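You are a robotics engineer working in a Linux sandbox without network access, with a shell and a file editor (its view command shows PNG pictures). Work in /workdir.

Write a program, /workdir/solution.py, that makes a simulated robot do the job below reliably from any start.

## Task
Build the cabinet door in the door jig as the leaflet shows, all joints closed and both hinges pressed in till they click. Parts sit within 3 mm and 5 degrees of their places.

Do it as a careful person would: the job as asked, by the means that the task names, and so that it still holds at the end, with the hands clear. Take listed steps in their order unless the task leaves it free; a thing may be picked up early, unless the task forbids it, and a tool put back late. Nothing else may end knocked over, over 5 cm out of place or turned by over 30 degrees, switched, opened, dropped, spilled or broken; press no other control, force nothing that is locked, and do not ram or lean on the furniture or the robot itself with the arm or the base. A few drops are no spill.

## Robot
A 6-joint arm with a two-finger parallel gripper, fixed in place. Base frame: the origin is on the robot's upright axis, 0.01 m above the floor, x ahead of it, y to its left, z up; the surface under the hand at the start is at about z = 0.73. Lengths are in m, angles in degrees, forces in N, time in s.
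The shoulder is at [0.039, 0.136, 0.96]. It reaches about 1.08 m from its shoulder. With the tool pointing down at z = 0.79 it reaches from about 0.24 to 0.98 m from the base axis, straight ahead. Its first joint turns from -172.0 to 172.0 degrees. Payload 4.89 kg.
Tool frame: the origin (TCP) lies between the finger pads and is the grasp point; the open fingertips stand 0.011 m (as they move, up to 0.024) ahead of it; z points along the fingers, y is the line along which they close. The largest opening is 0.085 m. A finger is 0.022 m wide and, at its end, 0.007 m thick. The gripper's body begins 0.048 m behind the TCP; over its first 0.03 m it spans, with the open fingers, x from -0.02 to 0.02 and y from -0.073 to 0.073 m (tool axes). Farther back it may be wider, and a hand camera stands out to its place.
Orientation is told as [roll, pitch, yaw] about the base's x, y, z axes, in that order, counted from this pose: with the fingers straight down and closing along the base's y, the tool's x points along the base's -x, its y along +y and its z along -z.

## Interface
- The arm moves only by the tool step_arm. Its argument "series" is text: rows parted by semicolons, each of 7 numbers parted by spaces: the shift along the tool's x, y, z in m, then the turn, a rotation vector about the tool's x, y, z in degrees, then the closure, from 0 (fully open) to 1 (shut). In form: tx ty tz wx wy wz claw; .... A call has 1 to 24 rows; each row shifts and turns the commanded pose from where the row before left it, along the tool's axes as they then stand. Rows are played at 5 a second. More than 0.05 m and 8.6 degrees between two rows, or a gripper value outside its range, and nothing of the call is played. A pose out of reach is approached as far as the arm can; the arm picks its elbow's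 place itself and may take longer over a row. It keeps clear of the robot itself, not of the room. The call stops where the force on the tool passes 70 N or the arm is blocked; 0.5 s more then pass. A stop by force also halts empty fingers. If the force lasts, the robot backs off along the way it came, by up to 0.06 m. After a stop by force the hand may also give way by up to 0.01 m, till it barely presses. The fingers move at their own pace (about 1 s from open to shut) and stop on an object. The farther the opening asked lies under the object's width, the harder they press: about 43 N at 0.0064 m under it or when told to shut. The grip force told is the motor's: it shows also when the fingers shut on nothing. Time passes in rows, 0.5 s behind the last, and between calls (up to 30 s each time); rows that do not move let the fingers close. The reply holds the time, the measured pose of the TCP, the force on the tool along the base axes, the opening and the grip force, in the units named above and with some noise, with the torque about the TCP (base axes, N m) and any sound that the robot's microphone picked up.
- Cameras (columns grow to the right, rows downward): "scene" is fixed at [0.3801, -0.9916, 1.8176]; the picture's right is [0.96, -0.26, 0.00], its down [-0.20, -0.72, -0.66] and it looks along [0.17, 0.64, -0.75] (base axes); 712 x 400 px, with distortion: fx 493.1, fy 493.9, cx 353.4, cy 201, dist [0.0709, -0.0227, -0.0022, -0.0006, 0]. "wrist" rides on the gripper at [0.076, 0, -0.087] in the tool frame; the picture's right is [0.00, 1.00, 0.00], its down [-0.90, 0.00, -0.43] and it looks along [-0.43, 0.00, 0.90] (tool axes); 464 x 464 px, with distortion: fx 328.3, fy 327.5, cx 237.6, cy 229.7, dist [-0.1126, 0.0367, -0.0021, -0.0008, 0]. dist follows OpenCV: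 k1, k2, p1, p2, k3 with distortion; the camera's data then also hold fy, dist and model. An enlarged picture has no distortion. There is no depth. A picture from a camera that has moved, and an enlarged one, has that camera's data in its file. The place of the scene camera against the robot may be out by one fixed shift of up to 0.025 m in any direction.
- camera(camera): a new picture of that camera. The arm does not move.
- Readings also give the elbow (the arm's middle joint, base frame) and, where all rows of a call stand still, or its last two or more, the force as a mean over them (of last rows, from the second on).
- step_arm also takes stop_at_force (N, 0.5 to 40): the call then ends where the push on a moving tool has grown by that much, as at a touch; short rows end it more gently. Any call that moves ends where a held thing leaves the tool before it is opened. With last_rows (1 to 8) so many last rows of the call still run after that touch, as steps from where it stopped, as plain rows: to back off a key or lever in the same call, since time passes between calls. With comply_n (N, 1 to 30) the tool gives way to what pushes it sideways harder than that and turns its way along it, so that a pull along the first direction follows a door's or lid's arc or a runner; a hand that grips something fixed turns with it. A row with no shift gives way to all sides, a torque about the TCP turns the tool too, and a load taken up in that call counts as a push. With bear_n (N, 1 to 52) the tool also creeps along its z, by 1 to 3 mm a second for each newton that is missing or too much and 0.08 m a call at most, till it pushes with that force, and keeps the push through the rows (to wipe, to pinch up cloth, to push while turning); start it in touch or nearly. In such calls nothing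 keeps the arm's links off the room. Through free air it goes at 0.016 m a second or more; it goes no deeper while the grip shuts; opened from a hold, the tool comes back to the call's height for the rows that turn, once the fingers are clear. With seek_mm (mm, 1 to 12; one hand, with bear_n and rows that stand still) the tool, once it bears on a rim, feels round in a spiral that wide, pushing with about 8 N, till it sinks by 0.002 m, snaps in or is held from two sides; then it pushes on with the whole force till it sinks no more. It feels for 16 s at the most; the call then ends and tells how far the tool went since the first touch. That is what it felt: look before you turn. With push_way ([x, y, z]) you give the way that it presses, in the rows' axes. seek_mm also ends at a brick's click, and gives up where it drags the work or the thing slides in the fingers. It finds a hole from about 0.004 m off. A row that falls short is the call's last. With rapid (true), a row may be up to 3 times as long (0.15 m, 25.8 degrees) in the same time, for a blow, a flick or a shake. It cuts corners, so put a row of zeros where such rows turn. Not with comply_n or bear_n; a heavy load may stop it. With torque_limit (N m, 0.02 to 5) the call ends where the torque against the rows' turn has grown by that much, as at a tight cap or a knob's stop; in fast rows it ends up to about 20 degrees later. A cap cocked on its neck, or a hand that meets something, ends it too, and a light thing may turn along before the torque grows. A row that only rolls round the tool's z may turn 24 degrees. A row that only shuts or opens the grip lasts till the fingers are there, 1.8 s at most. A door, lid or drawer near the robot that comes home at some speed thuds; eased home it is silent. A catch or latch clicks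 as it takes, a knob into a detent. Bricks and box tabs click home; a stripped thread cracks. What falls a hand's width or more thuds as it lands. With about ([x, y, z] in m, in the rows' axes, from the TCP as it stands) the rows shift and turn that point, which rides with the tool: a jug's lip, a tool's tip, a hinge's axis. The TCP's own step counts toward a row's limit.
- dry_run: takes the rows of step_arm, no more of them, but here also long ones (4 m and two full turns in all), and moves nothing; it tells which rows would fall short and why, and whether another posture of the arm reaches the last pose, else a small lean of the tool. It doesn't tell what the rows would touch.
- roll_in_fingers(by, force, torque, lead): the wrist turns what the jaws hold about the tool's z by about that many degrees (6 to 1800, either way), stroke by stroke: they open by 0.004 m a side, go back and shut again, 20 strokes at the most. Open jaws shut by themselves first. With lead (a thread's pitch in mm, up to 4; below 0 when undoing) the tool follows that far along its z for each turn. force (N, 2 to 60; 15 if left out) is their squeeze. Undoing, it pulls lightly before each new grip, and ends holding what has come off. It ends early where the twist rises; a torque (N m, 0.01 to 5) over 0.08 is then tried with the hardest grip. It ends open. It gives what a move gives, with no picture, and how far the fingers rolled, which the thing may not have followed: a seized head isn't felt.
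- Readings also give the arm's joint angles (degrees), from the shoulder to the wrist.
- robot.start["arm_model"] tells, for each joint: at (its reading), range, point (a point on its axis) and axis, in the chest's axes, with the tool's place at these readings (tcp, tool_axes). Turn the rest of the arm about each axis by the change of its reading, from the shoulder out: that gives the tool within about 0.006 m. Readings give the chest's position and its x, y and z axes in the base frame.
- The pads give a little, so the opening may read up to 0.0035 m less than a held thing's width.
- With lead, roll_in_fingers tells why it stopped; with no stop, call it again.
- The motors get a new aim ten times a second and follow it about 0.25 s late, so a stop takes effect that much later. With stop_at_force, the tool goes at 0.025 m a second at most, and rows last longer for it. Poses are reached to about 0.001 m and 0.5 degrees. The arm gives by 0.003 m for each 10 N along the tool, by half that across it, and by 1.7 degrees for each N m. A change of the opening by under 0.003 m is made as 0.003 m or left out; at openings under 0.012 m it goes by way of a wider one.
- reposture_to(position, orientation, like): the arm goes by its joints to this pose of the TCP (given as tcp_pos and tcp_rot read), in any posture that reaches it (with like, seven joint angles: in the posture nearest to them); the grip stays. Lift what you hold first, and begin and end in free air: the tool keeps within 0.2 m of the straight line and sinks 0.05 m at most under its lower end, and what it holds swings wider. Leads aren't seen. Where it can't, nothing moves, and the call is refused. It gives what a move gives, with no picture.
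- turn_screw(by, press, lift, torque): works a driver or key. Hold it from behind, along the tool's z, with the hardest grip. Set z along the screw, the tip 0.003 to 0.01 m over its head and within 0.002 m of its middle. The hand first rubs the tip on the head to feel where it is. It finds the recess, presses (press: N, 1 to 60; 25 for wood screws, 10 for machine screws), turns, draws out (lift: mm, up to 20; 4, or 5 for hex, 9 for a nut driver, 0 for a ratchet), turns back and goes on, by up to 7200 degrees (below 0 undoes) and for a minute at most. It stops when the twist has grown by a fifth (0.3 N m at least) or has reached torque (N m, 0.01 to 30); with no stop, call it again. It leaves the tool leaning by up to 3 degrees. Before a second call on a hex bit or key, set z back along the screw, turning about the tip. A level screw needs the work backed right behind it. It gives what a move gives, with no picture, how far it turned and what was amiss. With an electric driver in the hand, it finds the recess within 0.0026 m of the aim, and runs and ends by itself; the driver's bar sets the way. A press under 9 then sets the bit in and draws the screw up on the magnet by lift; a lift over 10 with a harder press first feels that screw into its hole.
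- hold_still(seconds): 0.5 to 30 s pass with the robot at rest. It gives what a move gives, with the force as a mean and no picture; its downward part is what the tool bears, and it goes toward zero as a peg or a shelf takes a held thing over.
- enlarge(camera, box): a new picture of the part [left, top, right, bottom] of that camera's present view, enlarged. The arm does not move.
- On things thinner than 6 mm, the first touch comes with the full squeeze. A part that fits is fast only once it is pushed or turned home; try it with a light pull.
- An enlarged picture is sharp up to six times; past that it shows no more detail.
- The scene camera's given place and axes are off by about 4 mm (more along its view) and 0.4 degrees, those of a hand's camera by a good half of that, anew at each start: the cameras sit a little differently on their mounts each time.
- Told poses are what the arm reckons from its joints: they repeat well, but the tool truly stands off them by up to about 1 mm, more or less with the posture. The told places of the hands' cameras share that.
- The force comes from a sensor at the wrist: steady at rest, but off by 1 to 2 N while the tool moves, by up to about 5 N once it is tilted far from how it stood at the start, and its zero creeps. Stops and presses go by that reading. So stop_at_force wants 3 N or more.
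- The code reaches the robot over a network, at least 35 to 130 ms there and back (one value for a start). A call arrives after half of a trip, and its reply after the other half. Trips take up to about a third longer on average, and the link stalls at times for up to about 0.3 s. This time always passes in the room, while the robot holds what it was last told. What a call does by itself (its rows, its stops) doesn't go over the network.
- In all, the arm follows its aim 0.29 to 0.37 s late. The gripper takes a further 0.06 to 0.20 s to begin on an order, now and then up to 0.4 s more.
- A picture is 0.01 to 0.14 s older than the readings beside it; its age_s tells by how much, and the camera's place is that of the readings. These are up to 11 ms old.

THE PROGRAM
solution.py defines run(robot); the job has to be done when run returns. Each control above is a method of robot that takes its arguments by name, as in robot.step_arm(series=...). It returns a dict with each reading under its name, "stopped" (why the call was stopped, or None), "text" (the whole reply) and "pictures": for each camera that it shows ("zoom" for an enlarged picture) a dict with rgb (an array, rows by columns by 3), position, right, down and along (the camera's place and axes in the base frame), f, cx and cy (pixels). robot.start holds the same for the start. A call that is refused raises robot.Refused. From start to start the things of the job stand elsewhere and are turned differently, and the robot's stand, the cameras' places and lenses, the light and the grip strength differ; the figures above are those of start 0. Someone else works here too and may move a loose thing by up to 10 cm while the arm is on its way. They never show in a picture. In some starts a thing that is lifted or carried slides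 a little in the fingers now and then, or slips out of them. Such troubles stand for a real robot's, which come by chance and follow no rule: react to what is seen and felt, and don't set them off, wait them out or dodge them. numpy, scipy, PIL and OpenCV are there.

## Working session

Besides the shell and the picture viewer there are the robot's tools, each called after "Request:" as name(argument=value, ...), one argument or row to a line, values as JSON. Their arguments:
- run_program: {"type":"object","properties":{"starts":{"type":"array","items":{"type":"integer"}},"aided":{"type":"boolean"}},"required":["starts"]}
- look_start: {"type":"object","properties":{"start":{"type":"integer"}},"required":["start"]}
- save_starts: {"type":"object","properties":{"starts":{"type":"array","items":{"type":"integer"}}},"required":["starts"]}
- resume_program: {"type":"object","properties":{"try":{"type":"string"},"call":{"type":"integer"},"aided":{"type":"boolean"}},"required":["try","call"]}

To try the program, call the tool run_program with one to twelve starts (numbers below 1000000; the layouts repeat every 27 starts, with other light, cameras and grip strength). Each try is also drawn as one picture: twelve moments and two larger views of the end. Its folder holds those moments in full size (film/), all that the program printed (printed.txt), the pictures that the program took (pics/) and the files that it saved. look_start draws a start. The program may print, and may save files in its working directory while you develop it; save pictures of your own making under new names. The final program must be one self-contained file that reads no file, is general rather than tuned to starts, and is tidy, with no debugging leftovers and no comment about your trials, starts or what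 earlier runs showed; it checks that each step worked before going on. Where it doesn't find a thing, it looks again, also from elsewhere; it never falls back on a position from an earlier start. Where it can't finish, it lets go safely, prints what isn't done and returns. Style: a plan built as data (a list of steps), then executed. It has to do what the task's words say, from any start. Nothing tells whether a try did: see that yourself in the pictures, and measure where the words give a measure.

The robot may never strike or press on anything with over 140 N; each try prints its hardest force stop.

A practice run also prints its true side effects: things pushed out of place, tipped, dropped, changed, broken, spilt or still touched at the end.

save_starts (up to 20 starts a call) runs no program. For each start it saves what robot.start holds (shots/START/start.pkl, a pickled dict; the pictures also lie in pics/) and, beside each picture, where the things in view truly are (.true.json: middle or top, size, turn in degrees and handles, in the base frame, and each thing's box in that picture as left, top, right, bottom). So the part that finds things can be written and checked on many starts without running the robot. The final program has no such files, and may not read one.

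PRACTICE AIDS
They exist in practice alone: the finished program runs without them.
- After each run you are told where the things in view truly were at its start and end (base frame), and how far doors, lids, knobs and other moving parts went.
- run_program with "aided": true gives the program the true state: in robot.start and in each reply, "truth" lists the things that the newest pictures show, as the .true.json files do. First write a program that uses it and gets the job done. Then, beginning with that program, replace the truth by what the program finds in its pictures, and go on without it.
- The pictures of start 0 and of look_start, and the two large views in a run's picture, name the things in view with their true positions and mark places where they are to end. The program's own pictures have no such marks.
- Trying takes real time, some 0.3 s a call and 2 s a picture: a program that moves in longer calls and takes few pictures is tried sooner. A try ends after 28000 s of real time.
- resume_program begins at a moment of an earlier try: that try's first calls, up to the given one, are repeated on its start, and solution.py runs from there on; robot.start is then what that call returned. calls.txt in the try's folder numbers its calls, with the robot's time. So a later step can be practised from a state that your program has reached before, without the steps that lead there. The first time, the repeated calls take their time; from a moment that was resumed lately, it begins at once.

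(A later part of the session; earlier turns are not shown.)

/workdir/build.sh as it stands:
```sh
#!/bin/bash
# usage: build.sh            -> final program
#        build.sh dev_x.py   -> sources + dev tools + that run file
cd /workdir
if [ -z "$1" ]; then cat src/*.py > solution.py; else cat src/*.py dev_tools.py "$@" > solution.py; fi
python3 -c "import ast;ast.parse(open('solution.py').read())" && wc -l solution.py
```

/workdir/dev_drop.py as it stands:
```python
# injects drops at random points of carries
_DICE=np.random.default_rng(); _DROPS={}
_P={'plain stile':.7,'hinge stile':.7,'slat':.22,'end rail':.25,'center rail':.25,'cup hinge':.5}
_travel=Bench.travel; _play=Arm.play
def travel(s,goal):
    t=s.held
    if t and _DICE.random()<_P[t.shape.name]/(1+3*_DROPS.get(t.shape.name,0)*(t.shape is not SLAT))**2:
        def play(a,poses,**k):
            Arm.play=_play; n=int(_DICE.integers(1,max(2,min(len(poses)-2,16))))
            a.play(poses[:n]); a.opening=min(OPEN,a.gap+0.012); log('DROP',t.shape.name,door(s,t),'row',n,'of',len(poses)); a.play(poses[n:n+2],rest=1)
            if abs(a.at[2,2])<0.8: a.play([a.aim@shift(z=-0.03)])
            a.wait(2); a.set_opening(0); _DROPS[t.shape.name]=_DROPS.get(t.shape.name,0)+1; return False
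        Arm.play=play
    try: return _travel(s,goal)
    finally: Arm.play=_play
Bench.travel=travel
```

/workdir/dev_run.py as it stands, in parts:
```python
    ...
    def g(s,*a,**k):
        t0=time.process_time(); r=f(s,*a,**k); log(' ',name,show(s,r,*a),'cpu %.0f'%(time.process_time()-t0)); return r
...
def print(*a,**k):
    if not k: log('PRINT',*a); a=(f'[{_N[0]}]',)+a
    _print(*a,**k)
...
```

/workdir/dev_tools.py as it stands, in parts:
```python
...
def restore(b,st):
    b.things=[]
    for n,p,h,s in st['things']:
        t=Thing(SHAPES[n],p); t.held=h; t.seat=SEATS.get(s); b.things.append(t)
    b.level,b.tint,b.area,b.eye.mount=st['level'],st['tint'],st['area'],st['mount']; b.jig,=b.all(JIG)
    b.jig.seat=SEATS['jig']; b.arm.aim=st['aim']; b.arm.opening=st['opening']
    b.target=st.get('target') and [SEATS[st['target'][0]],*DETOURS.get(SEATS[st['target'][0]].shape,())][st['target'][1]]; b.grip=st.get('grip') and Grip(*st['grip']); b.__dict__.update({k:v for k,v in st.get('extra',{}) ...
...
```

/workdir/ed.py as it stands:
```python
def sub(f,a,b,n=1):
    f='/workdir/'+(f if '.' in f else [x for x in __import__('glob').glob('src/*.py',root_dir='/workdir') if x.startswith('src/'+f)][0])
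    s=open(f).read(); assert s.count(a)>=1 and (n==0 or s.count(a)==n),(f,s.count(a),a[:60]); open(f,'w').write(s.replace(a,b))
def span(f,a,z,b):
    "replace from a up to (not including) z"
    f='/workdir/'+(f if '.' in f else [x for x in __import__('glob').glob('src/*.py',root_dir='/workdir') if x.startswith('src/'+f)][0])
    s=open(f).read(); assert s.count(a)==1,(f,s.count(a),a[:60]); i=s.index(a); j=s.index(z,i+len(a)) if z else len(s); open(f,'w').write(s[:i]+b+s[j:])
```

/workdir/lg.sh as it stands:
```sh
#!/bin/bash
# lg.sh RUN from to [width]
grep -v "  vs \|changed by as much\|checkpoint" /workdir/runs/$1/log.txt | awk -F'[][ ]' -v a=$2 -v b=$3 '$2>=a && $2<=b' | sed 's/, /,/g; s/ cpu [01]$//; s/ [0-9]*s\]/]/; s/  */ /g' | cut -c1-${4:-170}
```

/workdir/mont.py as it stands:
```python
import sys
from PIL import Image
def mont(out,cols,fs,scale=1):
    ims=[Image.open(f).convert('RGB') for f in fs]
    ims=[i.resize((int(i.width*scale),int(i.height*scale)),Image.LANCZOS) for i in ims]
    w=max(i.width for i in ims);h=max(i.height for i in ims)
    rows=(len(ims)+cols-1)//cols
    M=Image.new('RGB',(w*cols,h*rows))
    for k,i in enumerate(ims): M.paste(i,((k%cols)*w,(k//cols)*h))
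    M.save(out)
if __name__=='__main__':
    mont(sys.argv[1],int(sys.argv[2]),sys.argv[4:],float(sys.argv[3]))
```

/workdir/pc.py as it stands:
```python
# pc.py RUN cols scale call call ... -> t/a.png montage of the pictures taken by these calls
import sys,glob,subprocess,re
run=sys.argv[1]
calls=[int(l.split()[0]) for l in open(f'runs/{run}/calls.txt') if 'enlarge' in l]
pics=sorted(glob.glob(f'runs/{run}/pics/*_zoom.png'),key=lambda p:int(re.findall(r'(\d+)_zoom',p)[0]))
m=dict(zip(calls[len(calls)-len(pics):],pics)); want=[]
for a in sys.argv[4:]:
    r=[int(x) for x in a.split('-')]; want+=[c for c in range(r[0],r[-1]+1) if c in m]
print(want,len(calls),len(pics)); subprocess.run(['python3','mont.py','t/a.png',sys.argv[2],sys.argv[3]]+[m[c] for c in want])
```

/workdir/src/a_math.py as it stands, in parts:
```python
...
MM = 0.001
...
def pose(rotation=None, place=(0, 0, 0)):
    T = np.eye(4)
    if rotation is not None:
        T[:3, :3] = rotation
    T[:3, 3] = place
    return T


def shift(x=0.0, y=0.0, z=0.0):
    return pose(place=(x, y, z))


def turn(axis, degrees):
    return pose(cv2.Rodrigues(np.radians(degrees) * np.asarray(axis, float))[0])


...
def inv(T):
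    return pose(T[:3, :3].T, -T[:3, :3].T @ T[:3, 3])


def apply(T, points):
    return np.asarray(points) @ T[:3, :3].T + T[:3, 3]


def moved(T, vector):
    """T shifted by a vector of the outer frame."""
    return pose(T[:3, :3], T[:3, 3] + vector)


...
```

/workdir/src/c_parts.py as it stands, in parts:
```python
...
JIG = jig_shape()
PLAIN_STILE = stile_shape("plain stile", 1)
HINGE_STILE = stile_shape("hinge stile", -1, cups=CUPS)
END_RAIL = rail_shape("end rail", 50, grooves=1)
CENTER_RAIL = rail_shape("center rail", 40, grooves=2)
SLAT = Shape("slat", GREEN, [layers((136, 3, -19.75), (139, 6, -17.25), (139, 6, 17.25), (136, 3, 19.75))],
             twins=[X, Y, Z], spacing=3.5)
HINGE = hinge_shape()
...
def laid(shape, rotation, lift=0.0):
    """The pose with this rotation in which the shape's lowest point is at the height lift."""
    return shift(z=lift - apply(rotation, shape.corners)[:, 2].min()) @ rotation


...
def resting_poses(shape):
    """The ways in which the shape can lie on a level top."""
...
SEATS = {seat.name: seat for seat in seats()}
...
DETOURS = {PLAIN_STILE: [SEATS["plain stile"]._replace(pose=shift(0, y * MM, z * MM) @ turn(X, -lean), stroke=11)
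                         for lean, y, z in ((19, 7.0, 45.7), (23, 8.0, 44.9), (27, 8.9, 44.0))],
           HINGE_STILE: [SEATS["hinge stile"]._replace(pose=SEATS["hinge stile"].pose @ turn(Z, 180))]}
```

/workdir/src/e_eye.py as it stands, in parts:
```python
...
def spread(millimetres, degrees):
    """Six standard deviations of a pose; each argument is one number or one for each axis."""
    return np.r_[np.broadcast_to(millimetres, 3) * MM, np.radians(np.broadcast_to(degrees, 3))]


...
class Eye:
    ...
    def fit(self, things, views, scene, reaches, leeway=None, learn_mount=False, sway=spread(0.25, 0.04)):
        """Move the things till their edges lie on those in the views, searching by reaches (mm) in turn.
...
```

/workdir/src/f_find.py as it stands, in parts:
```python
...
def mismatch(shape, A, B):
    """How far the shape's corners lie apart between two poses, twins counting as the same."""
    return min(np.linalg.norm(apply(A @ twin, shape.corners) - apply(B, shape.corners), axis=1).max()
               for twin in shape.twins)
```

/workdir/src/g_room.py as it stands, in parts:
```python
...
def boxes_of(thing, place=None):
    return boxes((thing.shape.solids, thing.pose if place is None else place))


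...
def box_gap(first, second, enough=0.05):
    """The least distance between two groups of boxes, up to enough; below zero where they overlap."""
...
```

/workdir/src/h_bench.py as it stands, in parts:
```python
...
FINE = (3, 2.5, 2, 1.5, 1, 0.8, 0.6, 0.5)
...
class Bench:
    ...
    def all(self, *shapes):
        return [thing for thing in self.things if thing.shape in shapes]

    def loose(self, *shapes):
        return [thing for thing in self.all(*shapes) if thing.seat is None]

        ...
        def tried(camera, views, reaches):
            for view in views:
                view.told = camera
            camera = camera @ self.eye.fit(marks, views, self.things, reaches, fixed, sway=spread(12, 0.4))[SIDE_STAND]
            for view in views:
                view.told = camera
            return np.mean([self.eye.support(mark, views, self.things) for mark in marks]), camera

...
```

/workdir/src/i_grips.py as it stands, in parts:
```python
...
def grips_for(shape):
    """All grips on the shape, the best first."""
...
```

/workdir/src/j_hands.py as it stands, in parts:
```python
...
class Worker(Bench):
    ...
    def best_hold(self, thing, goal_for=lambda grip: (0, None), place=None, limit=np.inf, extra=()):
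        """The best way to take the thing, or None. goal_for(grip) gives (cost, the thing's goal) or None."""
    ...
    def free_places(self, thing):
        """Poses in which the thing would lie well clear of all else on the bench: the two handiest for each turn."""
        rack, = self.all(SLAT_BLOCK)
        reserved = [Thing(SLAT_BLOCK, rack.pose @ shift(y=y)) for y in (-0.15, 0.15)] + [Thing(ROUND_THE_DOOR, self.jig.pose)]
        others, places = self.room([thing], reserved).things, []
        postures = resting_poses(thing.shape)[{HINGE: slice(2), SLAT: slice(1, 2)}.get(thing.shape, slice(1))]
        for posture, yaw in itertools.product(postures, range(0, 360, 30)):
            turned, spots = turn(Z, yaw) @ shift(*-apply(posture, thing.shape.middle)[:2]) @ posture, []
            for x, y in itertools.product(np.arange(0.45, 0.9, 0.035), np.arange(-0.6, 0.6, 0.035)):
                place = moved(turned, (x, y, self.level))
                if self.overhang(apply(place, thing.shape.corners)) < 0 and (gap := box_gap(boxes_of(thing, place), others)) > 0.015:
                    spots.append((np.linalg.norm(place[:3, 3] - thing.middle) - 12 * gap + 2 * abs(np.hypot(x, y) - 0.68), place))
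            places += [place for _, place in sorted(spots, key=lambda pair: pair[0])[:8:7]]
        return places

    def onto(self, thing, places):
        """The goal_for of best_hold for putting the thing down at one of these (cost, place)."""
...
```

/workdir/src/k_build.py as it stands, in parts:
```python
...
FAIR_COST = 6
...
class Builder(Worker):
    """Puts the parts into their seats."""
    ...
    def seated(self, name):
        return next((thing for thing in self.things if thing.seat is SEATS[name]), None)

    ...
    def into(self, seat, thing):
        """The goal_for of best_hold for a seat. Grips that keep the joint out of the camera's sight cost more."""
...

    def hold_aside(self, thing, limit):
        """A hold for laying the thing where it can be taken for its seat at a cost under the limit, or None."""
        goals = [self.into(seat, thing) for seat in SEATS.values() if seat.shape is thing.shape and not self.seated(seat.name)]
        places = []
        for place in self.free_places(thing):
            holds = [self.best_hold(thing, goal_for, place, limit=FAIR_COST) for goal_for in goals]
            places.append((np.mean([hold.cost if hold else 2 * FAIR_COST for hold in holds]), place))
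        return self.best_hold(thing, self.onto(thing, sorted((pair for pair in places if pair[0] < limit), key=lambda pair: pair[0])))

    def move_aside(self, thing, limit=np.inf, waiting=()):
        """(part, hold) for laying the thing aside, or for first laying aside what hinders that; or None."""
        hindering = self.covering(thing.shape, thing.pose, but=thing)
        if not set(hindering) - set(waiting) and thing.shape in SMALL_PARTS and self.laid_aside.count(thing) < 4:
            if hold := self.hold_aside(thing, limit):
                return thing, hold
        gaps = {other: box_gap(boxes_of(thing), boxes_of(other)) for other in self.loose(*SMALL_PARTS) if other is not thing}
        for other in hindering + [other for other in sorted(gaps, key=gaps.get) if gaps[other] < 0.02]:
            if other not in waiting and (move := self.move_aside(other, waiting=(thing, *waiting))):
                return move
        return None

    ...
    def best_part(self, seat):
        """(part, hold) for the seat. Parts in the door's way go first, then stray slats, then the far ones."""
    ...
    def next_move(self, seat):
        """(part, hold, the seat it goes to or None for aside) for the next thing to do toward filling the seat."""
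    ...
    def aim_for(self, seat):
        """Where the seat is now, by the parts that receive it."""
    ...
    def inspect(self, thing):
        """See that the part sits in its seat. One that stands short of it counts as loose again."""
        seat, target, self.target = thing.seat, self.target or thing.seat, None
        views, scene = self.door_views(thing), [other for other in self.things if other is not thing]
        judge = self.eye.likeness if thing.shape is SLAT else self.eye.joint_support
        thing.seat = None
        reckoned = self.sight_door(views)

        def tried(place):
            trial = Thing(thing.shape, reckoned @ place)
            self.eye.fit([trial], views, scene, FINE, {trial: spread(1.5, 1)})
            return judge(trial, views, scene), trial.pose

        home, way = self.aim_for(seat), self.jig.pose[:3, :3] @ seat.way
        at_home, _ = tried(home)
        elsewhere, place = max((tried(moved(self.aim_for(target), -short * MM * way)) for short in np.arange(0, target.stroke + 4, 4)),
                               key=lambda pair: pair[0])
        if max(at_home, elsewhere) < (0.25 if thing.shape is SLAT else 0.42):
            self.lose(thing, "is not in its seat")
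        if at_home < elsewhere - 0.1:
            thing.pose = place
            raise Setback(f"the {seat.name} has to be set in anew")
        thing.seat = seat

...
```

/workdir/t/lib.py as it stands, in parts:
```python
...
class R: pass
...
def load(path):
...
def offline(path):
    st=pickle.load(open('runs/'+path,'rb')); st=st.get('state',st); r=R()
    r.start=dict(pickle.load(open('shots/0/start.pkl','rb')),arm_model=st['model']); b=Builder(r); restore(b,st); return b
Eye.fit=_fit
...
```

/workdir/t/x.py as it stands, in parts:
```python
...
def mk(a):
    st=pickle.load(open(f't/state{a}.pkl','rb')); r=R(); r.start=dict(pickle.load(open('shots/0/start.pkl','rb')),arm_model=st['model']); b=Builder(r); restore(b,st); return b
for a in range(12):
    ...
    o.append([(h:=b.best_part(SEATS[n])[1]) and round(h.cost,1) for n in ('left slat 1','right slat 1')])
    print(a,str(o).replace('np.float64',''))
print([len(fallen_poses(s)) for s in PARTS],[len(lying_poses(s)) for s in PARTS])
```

View /workdir/t/a.png

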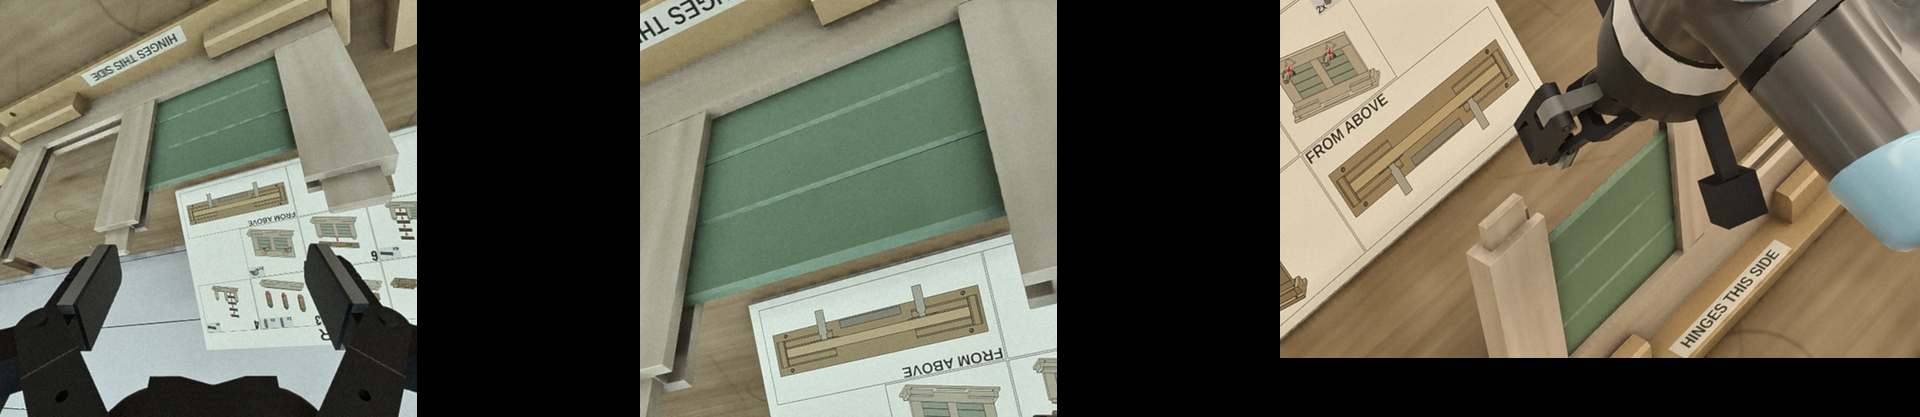

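```bash
cd /workdir && cat > /tmp/e.py <<'EOF'
from ed import *
span('k','''    def hold_aside(self, thing, limit):''','''    def move_aside(''','''    def hold_aside(self, thing, limit):
        """A hold for laying the thing where it can be taken for its seat at a cost under the limit, or None.

        With no limit, a place from which it has to be laid aside once more will also do.
        """
        goals = [self.into(seat, thing) for seat in SEATS.values() if seat.shape is thing.shape and not self.seated(seat.name)]
        places, rated = self.free_places(thing), []
        for _ in range(1 if limit < np.inf else 3):
            holds = [[self.best_hold(thing, goal_for, place, limit=2 * FAIR_COST) for goal_for in goals] for place in places]
            rated = [(np.mean([hold.cost if hold else 2 * FAIR_COST for hold in row]), place)
                     for row, place in zip(holds, places) if any(row)]
            goals = [self.onto(thing, sorted((pair for pair in rated if pair[0] < limit), key=lambda pair: pair[0]))]
            if hold := self.best_hold(thing, goals[0]):
                return hold
        return None

''')
sub('k','places, rated = self.free_places(thing), []','places = self.free_places(thing)')
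sub('j','''{HINGE: slice(2), SLAT''','''{HINGE: slice(3), SLAT''')
span('k','''            self.eye.fit([trial], views, scene, FINE, {trial: spread(1.5, 1)})''','''        if max(at_home, elsewhere)''','''            self.eye.fit([trial], views, scene, FINE, {trial: spread((0.3 if thing.shape is SLAT else 1.5, 1.5, 1.5), 1)})
            return judge(trial, views, scene), trial.pose

        home, way = self.aim_for(seat), self.jig.pose[:3, :3] @ seat.way
        trials = [tried(home)] + [tried(moved(self.aim_for(target), -short * MM * way)) for short in np.arange(0, target.stroke + 4, 4)]
        at_home = max([likeness for likeness, place in trials if mismatch(thing.shape, place, reckoned @ home) < 3.5 * MM], default=0)
        elsewhere, place = max(trials, key=lambda pair: pair[0])
''')
sub('k','if max(at_home, elsewhere) <','if elsewhere <')
EOF
PYTHONPATH=. python3 /tmp/e.py; cat > t/x2.py <<'EOF'
exec(open('/workdir/t/lib.py').read())
b=offline('026_start5/ck794.pkl'); t,=b.loose(HINGE); seat=SEATS['right hinge']
def chain(b,t,seat):
    o=[]
    for i in range(5):
        t0=time.time()
        try: p,h,s=b.next_move(seat)
        except Setback as e: o.append('FAIL %.0fs'%(time.time()-t0)); b.things.append(t); break
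        o.append(f'{"seat" if s else int(np.argmax([(h.goal[2,:3]@T[2,:3]) for T in resting_poses(HINGE)]))} {h.cost:.1f} {time.time()-t0:.0f}s')
        if s: break
        p.pose=h.goal
    return o
for k in (2,3,1):
  for xy in ((.88,.31),(.68,-.1),(.97,-.1)):
    for yaw in (-134,-40,50,140):
        T=turn(Z,yaw)@resting_poses(HINGE)[k]; t.pose=shift(*(xy-apply(T,HINGE.middle)[:2]),b.level)@T; print(k,xy,yaw,chain(b,t,seat),flush=True)
EOF
timeout 570 python3 t/x2.py
```

```text
2 (0.88, 0.31) -134 ['2 4.0 6s', '1 1.0 2s', 'seat 0.0 0s']
2 (0.88, 0.31) -40 ['2 3.5 5s', '1 1.0 2s', 'seat 0.0 0s']
2 (0.88, 0.31) 50 ['1 1.0 1s', 'seat 0.0 0s']
2 (0.88, 0.31) 140 ['1 1.0 2s', 'seat 0.0 0s']
2 (0.68, -0.1) -134 ['2 3.0 7s', '1 1.0 2s', 'seat 0.0 0s']
2 (0.68, -0.1) -40 ['2 3.5 7s', '1 1.0 1s', 'seat 0.0 0s']
2 (0.68, -0.1) 50 ['1 1.0 1s', 'seat 0.0 0s']
2 (0.68, -0.1) 140 ['1 1.0 2s', 'seat 0.0 0s']
2 (0.97, -0.1) -134 ['FAIL 13s']
2 (0.97, -0.1) -40 ['FAIL 14s']
2 (0.97, -0.1) 50 ['FAIL 13s']
2 (0.97, -0.1) 140 ['FAIL 12s']
3 (0.88, 0.31) -134 ['FAIL 9s']
3 (0.88, 0.31) -40 ['FAIL 9s']
3 (0.88, 0.31) 50 ['FAIL 9s']
3 (0.88, 0.31) 140 ['FAIL 9s']
3 (0.68, -0.1) -134 ['FAIL 12s']
3 (0.68, -0.1) -40 ['FAIL 12s']
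3 (0.68, -0.1) 50 ['FAIL 12s']
3 (0.68, -0.1) 140 ['FAIL 12s']
3 (0.97, -0.1) -134 ['FAIL 12s']
3 (0.97, -0.1) -40 ['FAIL 13s']
3 (0.97, -0.1) 50 ['FAIL 13s']
3 (0.97, -0.1) 140 ['FAIL 13s']
1 (0.88, 0.31) -134 ['seat 1.0 0s']
1 (0.88, 0.31) -40 ['seat 1.0 0s']
1 (0.88, 0.31) 50 ['seat 0.0 0s']
1 (0.88, 0.31) 140 ['seat 0.0 0s']
1 (0.68, -0.1) -134 ['seat 0.5 0s']
1 (0.68, -0.1) -40 ['seat 1.0 0s']
1 (0.68, -0.1) 50 ['seat 0.0 0s']
1 (0.68, -0.1) 140 ['seat 0.0 0s']
1 (0.97, -0.1) -134 ['FAIL 13s']
1 (0.97, -0.1) -40 ['FAIL 12s']
1 (0.97, -0.1) 50 ['FAIL 13s']
1 (0.97, -0.1) 140 ['FAIL 14s']
```

```bash
cd /workdir && cat > t/x3.py <<'EOF'
exec(open('/workdir/t/lib.py').read())
def mk(a):
    st=pickle.load(open(f't/state{a}.pkl','rb')); r=R(); r.start=dict(pickle.load(open('shots/0/start.pkl','rb')),arm_model=st['model']); b=Builder(r); restore(b,st); return b
for a in range(12):
  o=[]
  for roll in (90,-90):
    b=mk(a); t,=b.all(PLAIN_STILE); 
    sgn=np.sign(t.pose[:3,1]@b.jig.pose[:3,1])
    t.pose=laid(PLAIN_STILE,t.pose@turn(X,roll*sgn),b.level)
    b.things=[x for x in b.things if x.shape not in (END_RAIL,CENTER_RAIL)]
    o.append([(h:=b.best_part(s)[1]) and round(h.cost,1) for s in [SEATS['plain stile']]+DETOURS[PLAIN_STILE]])
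  h=b.best_hold(t)
  print(a,str(o).replace('np.float64',''),h and round(h.cost,1),(inv(b.jig.pose)@t.pose)[1,3].round(3),[round(box_gap(boxes_of(t),boxes_of(x))*1e3) for x in b.all(JIG,HINGE_STILE)],[sum(b.into(s,t)(g) is not None for g in grips_for(PLAIN_STILE) if g.width>.03) for s in DETOURS[PLAIN_STILE]])
EOF
python3 t/x3.py; ./build.sh dev_run.py dev_drop.py
```

```text
0 [[None, None, None, None], [None, None, None, None]] None -0.079 [1, 2] [0, 10, 30]
1 [[None, None, (3.0), (0.0)], [None, None, (3.0), (0.0)]] 0.0 -0.111 [50, 41] [0, 2, 20]
2 [[None, None, (1.0), (0.0)], [None, None, (1.0), (0.0)]] 0.0 -0.101 [49, 30] [0, 10, 20]
3 [[None, None, None, None], [None, None, None, None]] None -0.138 [8, 50] [0, 10, 20]
4 [[None, None, (1.0), (0.0)], [None, None, (1.0), (0.0)]] 0.0 -0.1 [36, -2] [0, 8, 20]
5 [[None, None, (2.2), (2.2)], [None, None, None, (2.2)]] 2.2 -0.081 [28, -6] [0, 6, 30]
6 [[None, None, (1.2), (1.0)], [None, None, (2.0), (1.0)]] 1.0 -0.086 [35, 4] [0, 14, 30]
7 [[None, None, None, (1.2)], [None, None, None, (1.2)]] 1.2 -0.085 [50, 0] [0, 0, 20]
8 [[None, None, (3.0), (0.0)], [None, None, (3.0), (0.0)]] 0.0 -0.105 [20, 35] [0, 2, 20]
9 [[None, None, (1.0), (0.0)], [None, None, (1.0), (0.0)]] 0.0 -0.109 [48, 35] [0, 10, 20]
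10 [[None, None, (1.2), (0.0)], [None, None, (1.2), (0.0)]] 0.0 -0.105 [35, 35] [0, 4, 30]
11 [[None, None, (3.2), (3.0)], [None, None, None, (3.0)]] 3.0 -0.124 [12, 42] [0, 4, 30]
2267 solution.py
```

Request:
run_program(
  starts=[12,13,14,15,16,27],
  aided=true,
)

```text
start 12: the program ran to its end; ended at 2051 s after 1766 calls; force stops 0; side effects: none; picture: runs/027_start12/film.png
truly, at the start (base frame, m): plain stile middle [0.674, -0.113, 0.757], turned 80.0 degrees; end rail middle [0.884, 0.274, 0.749], turned -113.0 degrees; end rail middle [0.909, -0.036, 0.742], turned -169.0 degrees; center rail middle [0.771, 0.329, 0.742], turned -54.0 degrees; door slat middle [0.681, -0.447, 0.762], turned -99.0 degrees; door slat middle [0.716, -0.454, 0.762], turned -99.0 degrees; door slat middle [0.751, -0.461, 0.762], turned -99.0 degrees; door slat middle [0.787, -0.465, 0.762], turned -99.0 degrees; door slat middle [0.822, -0.474, 0.762], turned -99.0 degrees; door slat middle [0.859, -0.475, 0.762], turned -99.0 degrees; door slat middle [0.894, -0.484, 0.762], turned -99.0 degrees; door slat middle [0.929, -0.492, 0.762], turned -99.0 degrees; hinge stile middle [0.564, 0.182, 0.742], turned 94.0 degrees; cup hinge middle [0.949, 0.211, 0.77], turned 83.0 degrees; cup hinge middle [0.744, 0.401, 0.742], turned -92.0 degrees
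truly, at the end (base frame, m): plain stile middle [0.798, -0.137, 0.769], turned 92.0 degrees; end rail middle [0.792, 0.032, 0.866], turned -88.0 degrees; end rail middle [0.805, -0.307, 0.866], turned 92.0 degrees; center rail middle [0.798, -0.137, 0.866], turned 91.0 degrees; door slat middle [0.679, -0.251, 0.735], turned -174.0 degrees; door slat middle [0.957, -0.357, 0.739], turned -58.0 degrees; door slat middle [0.872, -0.04, 0.735], turned 90.0 degrees; door slat middle [1.038, -0.403, 0.735], turned 131.0 degrees; door slat middle [0.795, -0.055, 0.885], turned 92.0 degrees; door slat middle [0.696, 0.316, 0.735], turned -180.0 degrees; door slat middle [0.795, -0.055, 0.846], turned 92.0 degrees; door slat middle [0.795, -0.055, 0.806], turned 92.0 degrees; hinge stile middle [0.564, 0.182, 0.742], turned 94.0 degrees; cup hinge middle [0.949, 0.211, 0.77], turned 83.0 degrees; cup hinge middle [0.744, 0.401, 0.742], turned -92.0 degrees
[94] fit the plain stile: the plain stile slipped out of the fingers
[280] fit the left slat 1: the left slat 1 has to be set in anew
[496] fit the left slat 2: the left slat 2 would not go in
[694] fit the left slat 2: the slat slipped out of the fingers
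[910] fit the left slat 3: the left slat 3 would not go in
[918] fit the left slat 3: the slat is not where it was
[1095] fit the left slat 3: the left slat 3 would not go in
[1119] fit the left slat 3: the slat slipped out of the fingers
[1154] fit the left slat 3: the slat slipped out of the fingers
[1327] fit the left slat 3: the slat slipped out of the fingers
[1537] fit the left slat 3: the left slat 3 would not go in
[1545] fit the left slat 3: the slat is not where it was
[1736] fit the left slat 3: the slat slipped out of the fingers
[1765] fit the left slat 3: the slat slipped out of the fingers
[1766] Not done: fit the left slat 3; fit the left slat 4; fit the right slat 1; fit the right slat 2; fit the right slat 3; fit the right slat 4; fit the hinge stile; fit the left hinge; fit the right hinge; check the door; take the hand away

start 13: the program ran to its end; ended at 2573 s after 2682 calls; force stops 0; side effects: none; picture: runs/027_start13/film.png
truly, at the start (base frame, m): plain stile middle [0.736, 0.018, 0.764], turned -88.0 degrees; end rail middle [0.934, 0.195, 0.755], turned 151.0 degrees; end rail middle [0.94, 0.088, 0.754], turned -23.0 degrees; center rail middle [0.7, 0.419, 0.748], turned 97.0 degrees; door slat middle [0.721, -0.425, 0.769], turned -63.0 degrees; door slat middle [0.754, -0.41, 0.769], turned -63.0 degrees; door slat middle [0.786, -0.395, 0.769], turned -63.0 degrees; door slat middle [0.817, -0.376, 0.769], turned -63.0 degrees; door slat middle [0.851, -0.363, 0.769], turned -63.0 degrees; door slat middle [0.881, -0.343, 0.769], turned -63.0 degrees; door slat middle [0.914, -0.329, 0.769], turned -63.0 degrees; door slat middle [0.947, -0.314, 0.769], turned -63.0 degrees; hinge stile middle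 [0.644, 0.187, 0.748], turned -97.0 degrees; cup hinge middle [0.845, 0.564, 0.749], turned 145.0 degrees; cup hinge middle [0.734, 0.508, 0.749], turned 60.0 degrees
truly, at the end (base frame, m): plain stile middle [0.858, 0.014, 0.788], turned -87.0 degrees; end rail middle [0.775, -0.164, 0.764], turned -14.0 degrees; end rail middle [0.87, -0.53, 0.748], turned -90.0 degrees; center rail middle [0.963, 0.171, 0.748], turned -158.0 degrees; door slat middle [0.721, -0.425, 0.769], turned -63.0 degrees; door slat middle [0.754, -0.41, 0.769], turned -63.0 degrees; door slat middle [0.786, -0.395, 0.769], turned -63.0 degrees; door slat middle [0.817, -0.376, 0.769], turned -63.0 degrees; door slat middle [0.851, -0.363, 0.769], turned -63.0 degrees; door slat middle [0.881, -0.343, 0.769], turned -63.0 degrees; door slat middle [0.914, -0.329, 0.769], turned -63.0 degrees; door slat middle [0.947, -0.314, 0.769], turned -63.0 degrees; hinge stile middle [0.644, 0.187, 0.748], turned -97.0 degrees; cup hinge middle [0.845, 0.564, 0.749], turned 145.0 degrees; cup hinge middle [0.734, 0.508, 0.749], turned 60.0 degrees
[74] fit the plain stile: the end rail slipped out of the fingers
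[124] fit the plain stile: the plain stile slipped out of the fingers
[189] fit the plain stile: the plain stile is not in its seat
[236] fit the plain stile: the plain stile is not in its seat
[532] fit the center rail: the center rail would not go in
[770] fit the center rail: the center rail would not go in
[1032] fit the center rail: the center rail slipped out of the fingers
[1270] fit the center rail: the center rail would not go in
[1503] fit the center rail: the center rail would not go in
[1722] fit the center rail: the center rail would not go in
[1940] fit the center rail: the center rail would not go in
[2180] fit the center rail: the center rail would not go in
[2413] fit the center rail: the center rail would not go in
[2681] fit the center rail: the center rail would not go in
[2682] Not done: fit the center rail; fit the left rail; fit the right rail; fit the left slat 1; fit the left slat 2; fit the left slat 3; fit the left slat 4; fit the right slat 1; fit the right slat 2; fit the right slat 3; fit the right slat 4; fit the hinge stile; fit the left hinge; fit the right hinge; check the door; take the hand away

start 14: the program ran to its end; ended at 877 s after 626 calls; force stops 0; side effects: none; picture: runs/027_start14/film.png
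truly, at the start (base frame, m): plain stile middle [0.933, 0.068, 0.762], turned -85.0 degrees; end rail middle [0.802, -0.126, 0.758], turned -73.0 degrees; end rail middle [0.62, 0.103, 0.746], turned 0.0 degrees; center rail middle [0.709, 0.342, 0.746], turned 124.0 degrees; door slat middle [0.708, -0.549, 0.767], turned -66.0 degrees; door slat middle [0.741, -0.535, 0.767], turned -66.0 degrees; door slat middle [0.774, -0.522, 0.767], turned -66.0 degrees; door slat middle [0.806, -0.505, 0.767], turned -66.0 degrees; door slat middle [0.841, -0.494, 0.767], turned -66.0 degrees; door slat middle [0.872, -0.475, 0.767], turned -66.0 degrees; door slat middle [0.906, -0.464, 0.767], turned -66.0 degrees; door slat middle [0.94, -0.451, 0.767], turned -66.0 degrees; hinge stile middle [0.649, -0.199, 0.746], turned -81.0 degrees; cup hinge middle [0.82, 0.428, 0.747], turned -8.0 degrees; cup hinge middle [0.627, 0.363, 0.747], turned -54.0 degrees
truly, at the end (base frame, m): plain stile middle [0.854, -0.125, 0.787], turned 95.0 degrees; end rail middle [0.731, -0.216, 0.746], turned 0.0 degrees; end rail middle [0.62, 0.103, 0.746], turned 0.0 degrees; center rail middle [0.709, 0.342, 0.746], turned 124.0 degrees; door slat middle [0.708, -0.549, 0.767], turned -66.0 degrees; door slat middle [0.741, -0.535, 0.767], turned -66.0 degrees; door slat middle [0.774, -0.522, 0.767], turned -66.0 degrees; door slat middle [0.806, -0.505, 0.767], turned -66.0 degrees; door slat middle [0.841, -0.494, 0.767], turned -66.0 degrees; door slat middle [0.872, -0.475, 0.767], turned -66.0 degrees; door slat middle [0.906, -0.464, 0.767], turned -66.0 degrees; door slat middle [0.94, -0.451, 0.767], turned -66.0 degrees; hinge stile middle [0.649, -0.199, 0.746],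 turned -81.0 degrees; cup hinge middle [0.82, 0.428, 0.747], turned -8.0 degrees; cup hinge middle [0.627, 0.363, 0.747], turned -54.0 degrees
[93] fit the plain stile: the plain stile slipped out of the fingers
[141] fit the plain stile: the plain stile is not in its seat
[196] fit the plain stile: the plain stile is not in its seat
[273] fit the plain stile: the plain stile is not in its seat
[348] fit the plain stile: the plain stile is not in its seat
[403] fit the plain stile: the plain stile is not in its seat
[456] fit the plain stile: the plain stile is not in its seat
[533] fit the plain stile: the plain stile is not in its seat
[608] fit the plain stile: the plain stile is not in its seat
[625] fit the plain stile: the plain stile is not where it was
[626] Not done: fit the plain stile; fit the center rail; fit the left rail; fit the right rail; fit the left slat 1; fit the left slat 2; fit the left slat 3; fit the left slat 4; fit the right slat 1; fit the right slat 2; fit the right slat 3; fit the right slat 4; fit the hinge stile; fit the left hinge; fit the right hinge; check the door; take the hand away

start 15: the program ran to its end; ended at 2155 s after 1212 calls; force stops 0; side effects: cd slat on the floor; picture: runs/027_start15/film.png
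truly, at the start (base frame, m): plain stile middle [0.694, -0.087, 0.758], turned -85.0 degrees; end rail middle [0.885, 0.208, 0.742], turned -164.0 degrees; end rail middle [0.893, -0.101, 0.749], turned 122.0 degrees; center rail middle [0.751, 0.315, 0.742], turned 80.0 degrees; door slat middle [0.557, -0.454, 0.763], turned -87.0 degrees; door slat middle [0.593, -0.454, 0.763], turned -87.0 degrees; door slat middle [0.629, -0.453, 0.763], turned -87.0 degrees; door slat middle [0.665, -0.449, 0.763], turned -87.0 degrees; door slat middle [0.701, -0.45, 0.763], turned -87.0 degrees; door slat middle [0.737, -0.444, 0.763], turned -87.0 degrees; door slat middle [0.773, -0.445, 0.763], turned -87.0 degrees; door slat middle [0.809, -0.445, 0.763], turned -87.0 degrees; hinge stile middle [0.583, -0.095, 0.742], turned -98.0 degrees; cup hinge middle [0.851, 0.367, 0.743], turned 150.0 degrees; cup hinge middle [0.602, 0.376, 0.743], turned 165.0 degrees; rail block middle [0.723, 0.228, 0.749], turned -100.0 degrees
truly, at the end (base frame, m): plain stile middle [0.778, -0.129, 0.77], turned 86.0 degrees; end rail middle [0.766, -0.299, 0.867], turned 86.0 degrees; end rail middle [0.79, 0.041, 0.867], turned -94.0 degrees; center rail middle [0.778, -0.129, 0.867], turned -94.0 degrees; door slat middle [0.784, -0.046, 0.925], turned 86.0 degrees; door slat middle [0.592, -0.454, 0.762], turned -85.0 degrees; door slat middle [0.591, -0.386, 0.769], turned -87.0 degrees; door slat middle [0.784, -0.047, 0.886], turned 86.0 degrees; door slat middle [0.784, -0.047, 0.846], turned 86.0 degrees; door slat middle [0.825, -0.37, 0.736], turned -175.0 degrees; door slat middle [0.784, -0.047, 0.807], turned 86.0 degrees; hinge stile middle [0.583, -0.095, 0.742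], turned -98.0 degrees; cup hinge middle [0.851, 0.367, 0.743], turned 150.0 degrees; cup hinge middle [0.602, 0.376, 0.743], turned 165.0 degrees
[286] fit the left slat 2: the slat slipped out of the fingers
[372] fit the left slat 2: the left slat 2 has to be set in anew
[396] fit the left slat 2: the slat slipped out of the fingers
[451] fit the left slat 2: the left slat 2 has to be set in anew
[625] fit the left slat 2: the left slat 2 would not go in
[633] fit the left slat 2: the slat is not where it was
[718] fit the left slat 3: the slat slipped out of the fingers
[747] fit the left slat 3: the slat slipped out of the fingers
[811] fit the left slat 3: the fingers missed the slat
[826] fit the left slat 3: the fingers missed the slat
[841] fit the left slat 3: the fingers missed the slat
[856] fit the left slat 3: the fingers missed the slat
[871] fit the left slat 3: the fingers missed the slat
[879] fit the left slat 3: the slat cannot be gripped as it lies
[884] fit the left slat 4: the slat cannot be gripped as it lies
[934] fit the right slat 1: the slat cannot be gripped as it lies
[982] fit the right slat 1: the slat cannot be gripped as it lies
[1030] fit the right slat 1: the slat cannot be gripped as it lies
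[1078] fit the right slat 1: the slat cannot be gripped as it lies
[1126] fit the right slat 1: the slat cannot be gripped as it lies
[1151] fit the right slat 1: the fingers missed the slat
[1166] fit the right slat 1: the fingers missed the slat
[1181] fit the right slat 1: the fingers missed the slat
[1196] fit the right slat 1: the fingers missed the slat
[1211] fit the right slat 1: the fingers missed the slat
[1212] Not done: fit the right slat 1; fit the right slat 2; fit the right slat 3; fit the right slat 4; fit the hinge stile; fit the left hinge; fit the right hinge; check the door; take the hand away

start 16: the program ran to its end; ended at 2247 s after 1976 calls; force stops 0; side effects: none; picture: runs/027_start16/film.png
truly, at the start (base frame, m): plain stile middle [0.633, -0.045, 0.756], turned 94.0 degrees; end rail middle [0.802, 0.39, 0.74], turned 85.0 degrees; end rail middle [0.527, 0.292, 0.74], turned 141.0 degrees; center rail middle [0.743, 0.003, 0.752], turned 97.0 degrees; door slat middle [0.665, -0.367, 0.76], turned -82.0 degrees; door slat middle [0.7, -0.363, 0.76], turned -82.0 degrees; door slat middle [0.736, -0.359, 0.76], turned -82.0 degrees; door slat middle [0.772, -0.352, 0.76], turned -82.0 degrees; door slat middle [0.808, -0.35, 0.76], turned -82.0 degrees; door slat middle [0.843, -0.341, 0.76], turned -82.0 degrees; door slat middle [0.879, -0.34, 0.76], turned -82.0 degrees; door slat middle [0.915, -0.336, 0.76], turned -82.0 degrees; hinge stile middle [0.553, -0.019, 0.74], turned -93.0 degrees; cup hinge middle [0.833, 0.2, 0.741], turned -25.0 degrees; cup hinge middle [0.916, 0.296, 0.741], turned 88.0 degrees
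truly, at the end (base frame, m): plain stile middle [0.762, -0.003, 0.768], turned -90.0 degrees; end rail middle [0.763, -0.173, 0.865], turned 90.0 degrees; end rail middle [0.762, 0.167, 0.865], turned -91.0 degrees; center rail middle [0.762, -0.002, 0.865], turned 90.0 degrees; door slat middle [0.662, -0.368, 0.76], turned -82.0 degrees; door slat middle [0.698, -0.364, 0.76], turned -82.0 degrees; door slat middle [0.763, 0.42, 0.734], turned -180.0 degrees; door slat middle [0.688, 0.043, 0.734], turned -83.0 degrees; door slat middle [0.976, 0.358, 0.734], turned -179.0 degrees; door slat middle [0.762, 0.08, 0.883], turned 90.0 degrees; door slat middle [0.762, 0.08, 0.844], turned 90.0 degrees; door slat middle [0.762, 0.08, 0.804], turned 90.0 degrees; hinge stile middle [0.553, -0.019, 0.74], turned -93.0 degrees; cup hinge middle [0.625, 0.416, 0.741], turned 180.0 degrees; cup hinge middle [0.916, 0.296, 0.741], turned 88.0 degrees
[94] fit the plain stile: the cup hinge slipped out of the fingers
[142] fit the plain stile: the plain stile slipped out of the fingers
[202] fit the center rail: the center rail slipped out of the fingers
[320] fit the right rail: the end rail slipped out of the fingers
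[442] fit the left slat 1: the left slat 1 has to be set in anew
[683] fit the left slat 2: the left slat 2 would not go in
[691] fit the left slat 2: the slat is not where it was
[710] fit the left slat 2: the slat is not seen under the fingers
[718] fit the left slat 2: the slat is not where it was
[963] fit the left slat 3: the left slat 3 would not go in
[971] fit the left slat 3: the slat is not where it was
[1001] fit the left slat 3: the slat slipped out of the fingers
[1190] fit the left slat 3: the left slat 3 would not go in
[1198] fit the left slat 3: the slat is not where it was
[1367] fit the left slat 3: the slat slipped out of the fingers
[1578] fit the left slat 3: the left slat 3 would not go in
[1742] fit the left slat 3: the left slat 3 would not go in
[1766] fit the left slat 3: the slat slipped out of the fingers
[1975] fit the left slat 3: the left slat 3 would not go in
[1976] Not done: fit the left slat 3; fit the left slat 4; fit the right slat 1; fit the right slat 2; fit the right slat 3; fit the right slat 4; fit the hinge stile; fit the left hinge; fit the right hinge; check the door; take the hand away

start 27: the program ran to its end; ended at 966 s after 658 calls; force stops 0; side effects: none; picture: runs/027_start27/film.png
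truly, at the start (base frame, m): plain stile middle [0.677, -0.087, 0.76], turned -90.0 degrees; end rail middle [0.8, 0.35, 0.744], turned 81.0 degrees; end rail middle [0.873, 0.219, 0.744], turned 16.0 degrees; center rail middle [0.581, 0.094, 0.754], turned -166.0 degrees; door slat middle [0.554, -0.495, 0.764], turned -84.0 degrees; door slat middle [0.59, -0.492, 0.764], turned -84.0 degrees; door slat middle [0.626, -0.489, 0.764], turned -84.0 degrees; door slat middle [0.662, -0.483, 0.764], turned -84.0 degrees; door slat middle [0.698, -0.482, 0.764], turned -84.0 degrees; door slat middle [0.733, -0.474, 0.764], turned -84.0 degrees; door slat middle [0.769, -0.473, 0.764], turned -84.0 degrees; door slat middle [0.805, -0.471, 0.764], turned -84.0 degrees; hinge stile middle [0.582, -0.076, 0.744], turned -76.0 degrees; cup hinge middle [0.544, 0.377, 0.745], turned 21.0 degrees; cup hinge middle [0.651, 0.367, 0.745], turned 50.0 degrees
truly, at the end (base frame, m): plain stile middle [0.776, -0.106, 0.784], turned -88.0 degrees; end rail middle [0.8, 0.35, 0.744], turned 81.0 degrees; end rail middle [0.873, 0.219, 0.744], turned 16.0 degrees; center rail middle [0.78, -0.103, 0.803], turned -84.0 degrees; door slat middle [0.554, -0.495, 0.764], turned -84.0 degrees; door slat middle [0.59, -0.492, 0.764], turned -84.0 degrees; door slat middle [0.626, -0.489, 0.764], turned -84.0 degrees; door slat middle [0.662, -0.483, 0.764], turned -84.0 degrees; door slat middle [0.698, -0.482, 0.764], turned -84.0 degrees; door slat middle [0.733, -0.474, 0.764], turned -84.0 degrees; door slat middle [0.769, -0.473, 0.764], turned -84.0 degrees; door slat middle [0.805, -0.471, 0.764], turned -84.0 degrees; hinge stile middle [0.575, -0.077, 0.744], turned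 -78.0 degrees; cup hinge middle [0.544, 0.377, 0.745], turned 21.0 degrees; cup hinge middle [0.651, 0.367, 0.745], turned 50.0 degrees
[72] fit the plain stile: the plain stile slipped out of the fingers
[77] fit the plain stile: the plain stile is not in its seat
[133] fit the plain stile: the plain stile is not in its seat
[179] fit the plain stile: the plain stile is not in its seat
[234] fit the plain stile: the plain stile is not in its seat
[293] fit the center rail: the center rail is not where it was
[321] fit the center rail: the center rail slipped out of the fingers
[573] fit the center rail: the center rail is not in its seat
[657] fit the center rail: not found again: center rail
[658] Not done: fit the center rail; fit the left rail; fit the right rail; fit the left slat 1; fit the left slat 2; fit the left slat 3; fit the left slat 4; fit the right slat 1; fit the right slat 2; fit the right slat 3; fit the right slat 4; fit the hinge stile; fit the left hinge; fit the right hinge; check the door; take the hand away
```

```bash
cd /workdir && mkdir -p bak/027 && cp src/* bak/027/; ./lg.sh 027_start14 88 275 190 | grep -v "\] door\|held\|line_up\|feed" | head -50
```

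```text
[89] take gap 18.9/19.0
[90] DROP plain stile [-117.1,63.9,95.8] [0.65,0.83,127.37] row 9 of 32
[93] PRINT fit the plain stile: the plain stile slipped out of the fingers
[106] find_missing [] [('plain stile',[-1.0,0.1,-0.1])] cpu 7
[106] next_move plain stile seat=[0.0,8.0,44.9] [-23.0,0.0,0.0] cost 1.0 grip [7.3,-21.4,0.0] [20.53,-116.4,-116.4] open 68
[110] refresh plain stile [919.3,-45.6,766.1] [-106.6,-50.75,36.71] [-0.7,0.4,0.1]
[110] next_move plain stile seat=[0.0,8.0,44.9] [-23.0,0.0,0.0] cost 1.0 grip [7.3,-21.4,0.0] [20.53,-116.4,-116.4] open 68
[116] take gap 50.0/50.0
[135] lower True [-0.7,8.5,44.1] [-22.94,0.04,-0.05] [3.0,0.1,1.8]
[141] PRINT fit the plain stile: the plain stile is not in its seat
[152] find_missing [] [('plain stile',[-0.8,0.6,0.7])] cpu 7
[152] next_move plain stile seat=[0.0,8.0,44.9] [-23.0,0.0,0.0] cost 1.0 grip [7.3,-21.4,0.0] [20.53,-116.4,-116.4] open 68
[157] refresh plain stile [857.5,-125.9,789.1] [-71.88,65.65,-65.84] [-0.5,-0.9,3.1]
[157] next_move plain stile seat=[0.0,8.0,44.9] [-23.0,0.0,0.0] cost 1.0 grip [7.3,-21.4,0.0] [20.53,-116.4,-116.4] open 68
[164] take gap 50.3/50.0
[190] lower True [0.2,8.8,43.9] [-23.01,0.11,-0.09] [3.7,0.4,-1.6] cpu 2
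[196] PRINT fit the plain stile: the plain stile is not in its seat
[207] find_missing [] [('plain stile',[-0.7,-0.2,0.6])] cpu 6
[207] next_move plain stile seat=[0.0,8.0,44.9] [-23.0,0.0,0.0] cost 1.0 grip [7.3,-21.4,0.0] [20.53,-116.4,-116.4] open 68
[212] refresh plain stile [858.2,-123.4,786.7] [-66.69,-73.11,73.19] [-0.8,0.6,0.7]
[212] next_move plain stile seat=[0.0,8.0,44.9] [-23.0,0.0,0.0] cost 1.0 grip [7.3,-21.4,0.0] [20.53,-116.4,-116.4] open 68
[219] take gap 50.0/50.0
[267] lower True [0.1,8.4,44.0] [-23.16,0.05,-0.06] [4.2,-2.3,-2.2] cpu 3
[273] PRINT fit the plain stile: the plain stile is not in its seat
```

```bash
cd /workdir && python3 pc.py 027_start14 4 0.7 138-141 153-159 186-196
```

```text
[140, 141, 154, 155, 157, 186, 187, 188, 195, 196] 324 324
```

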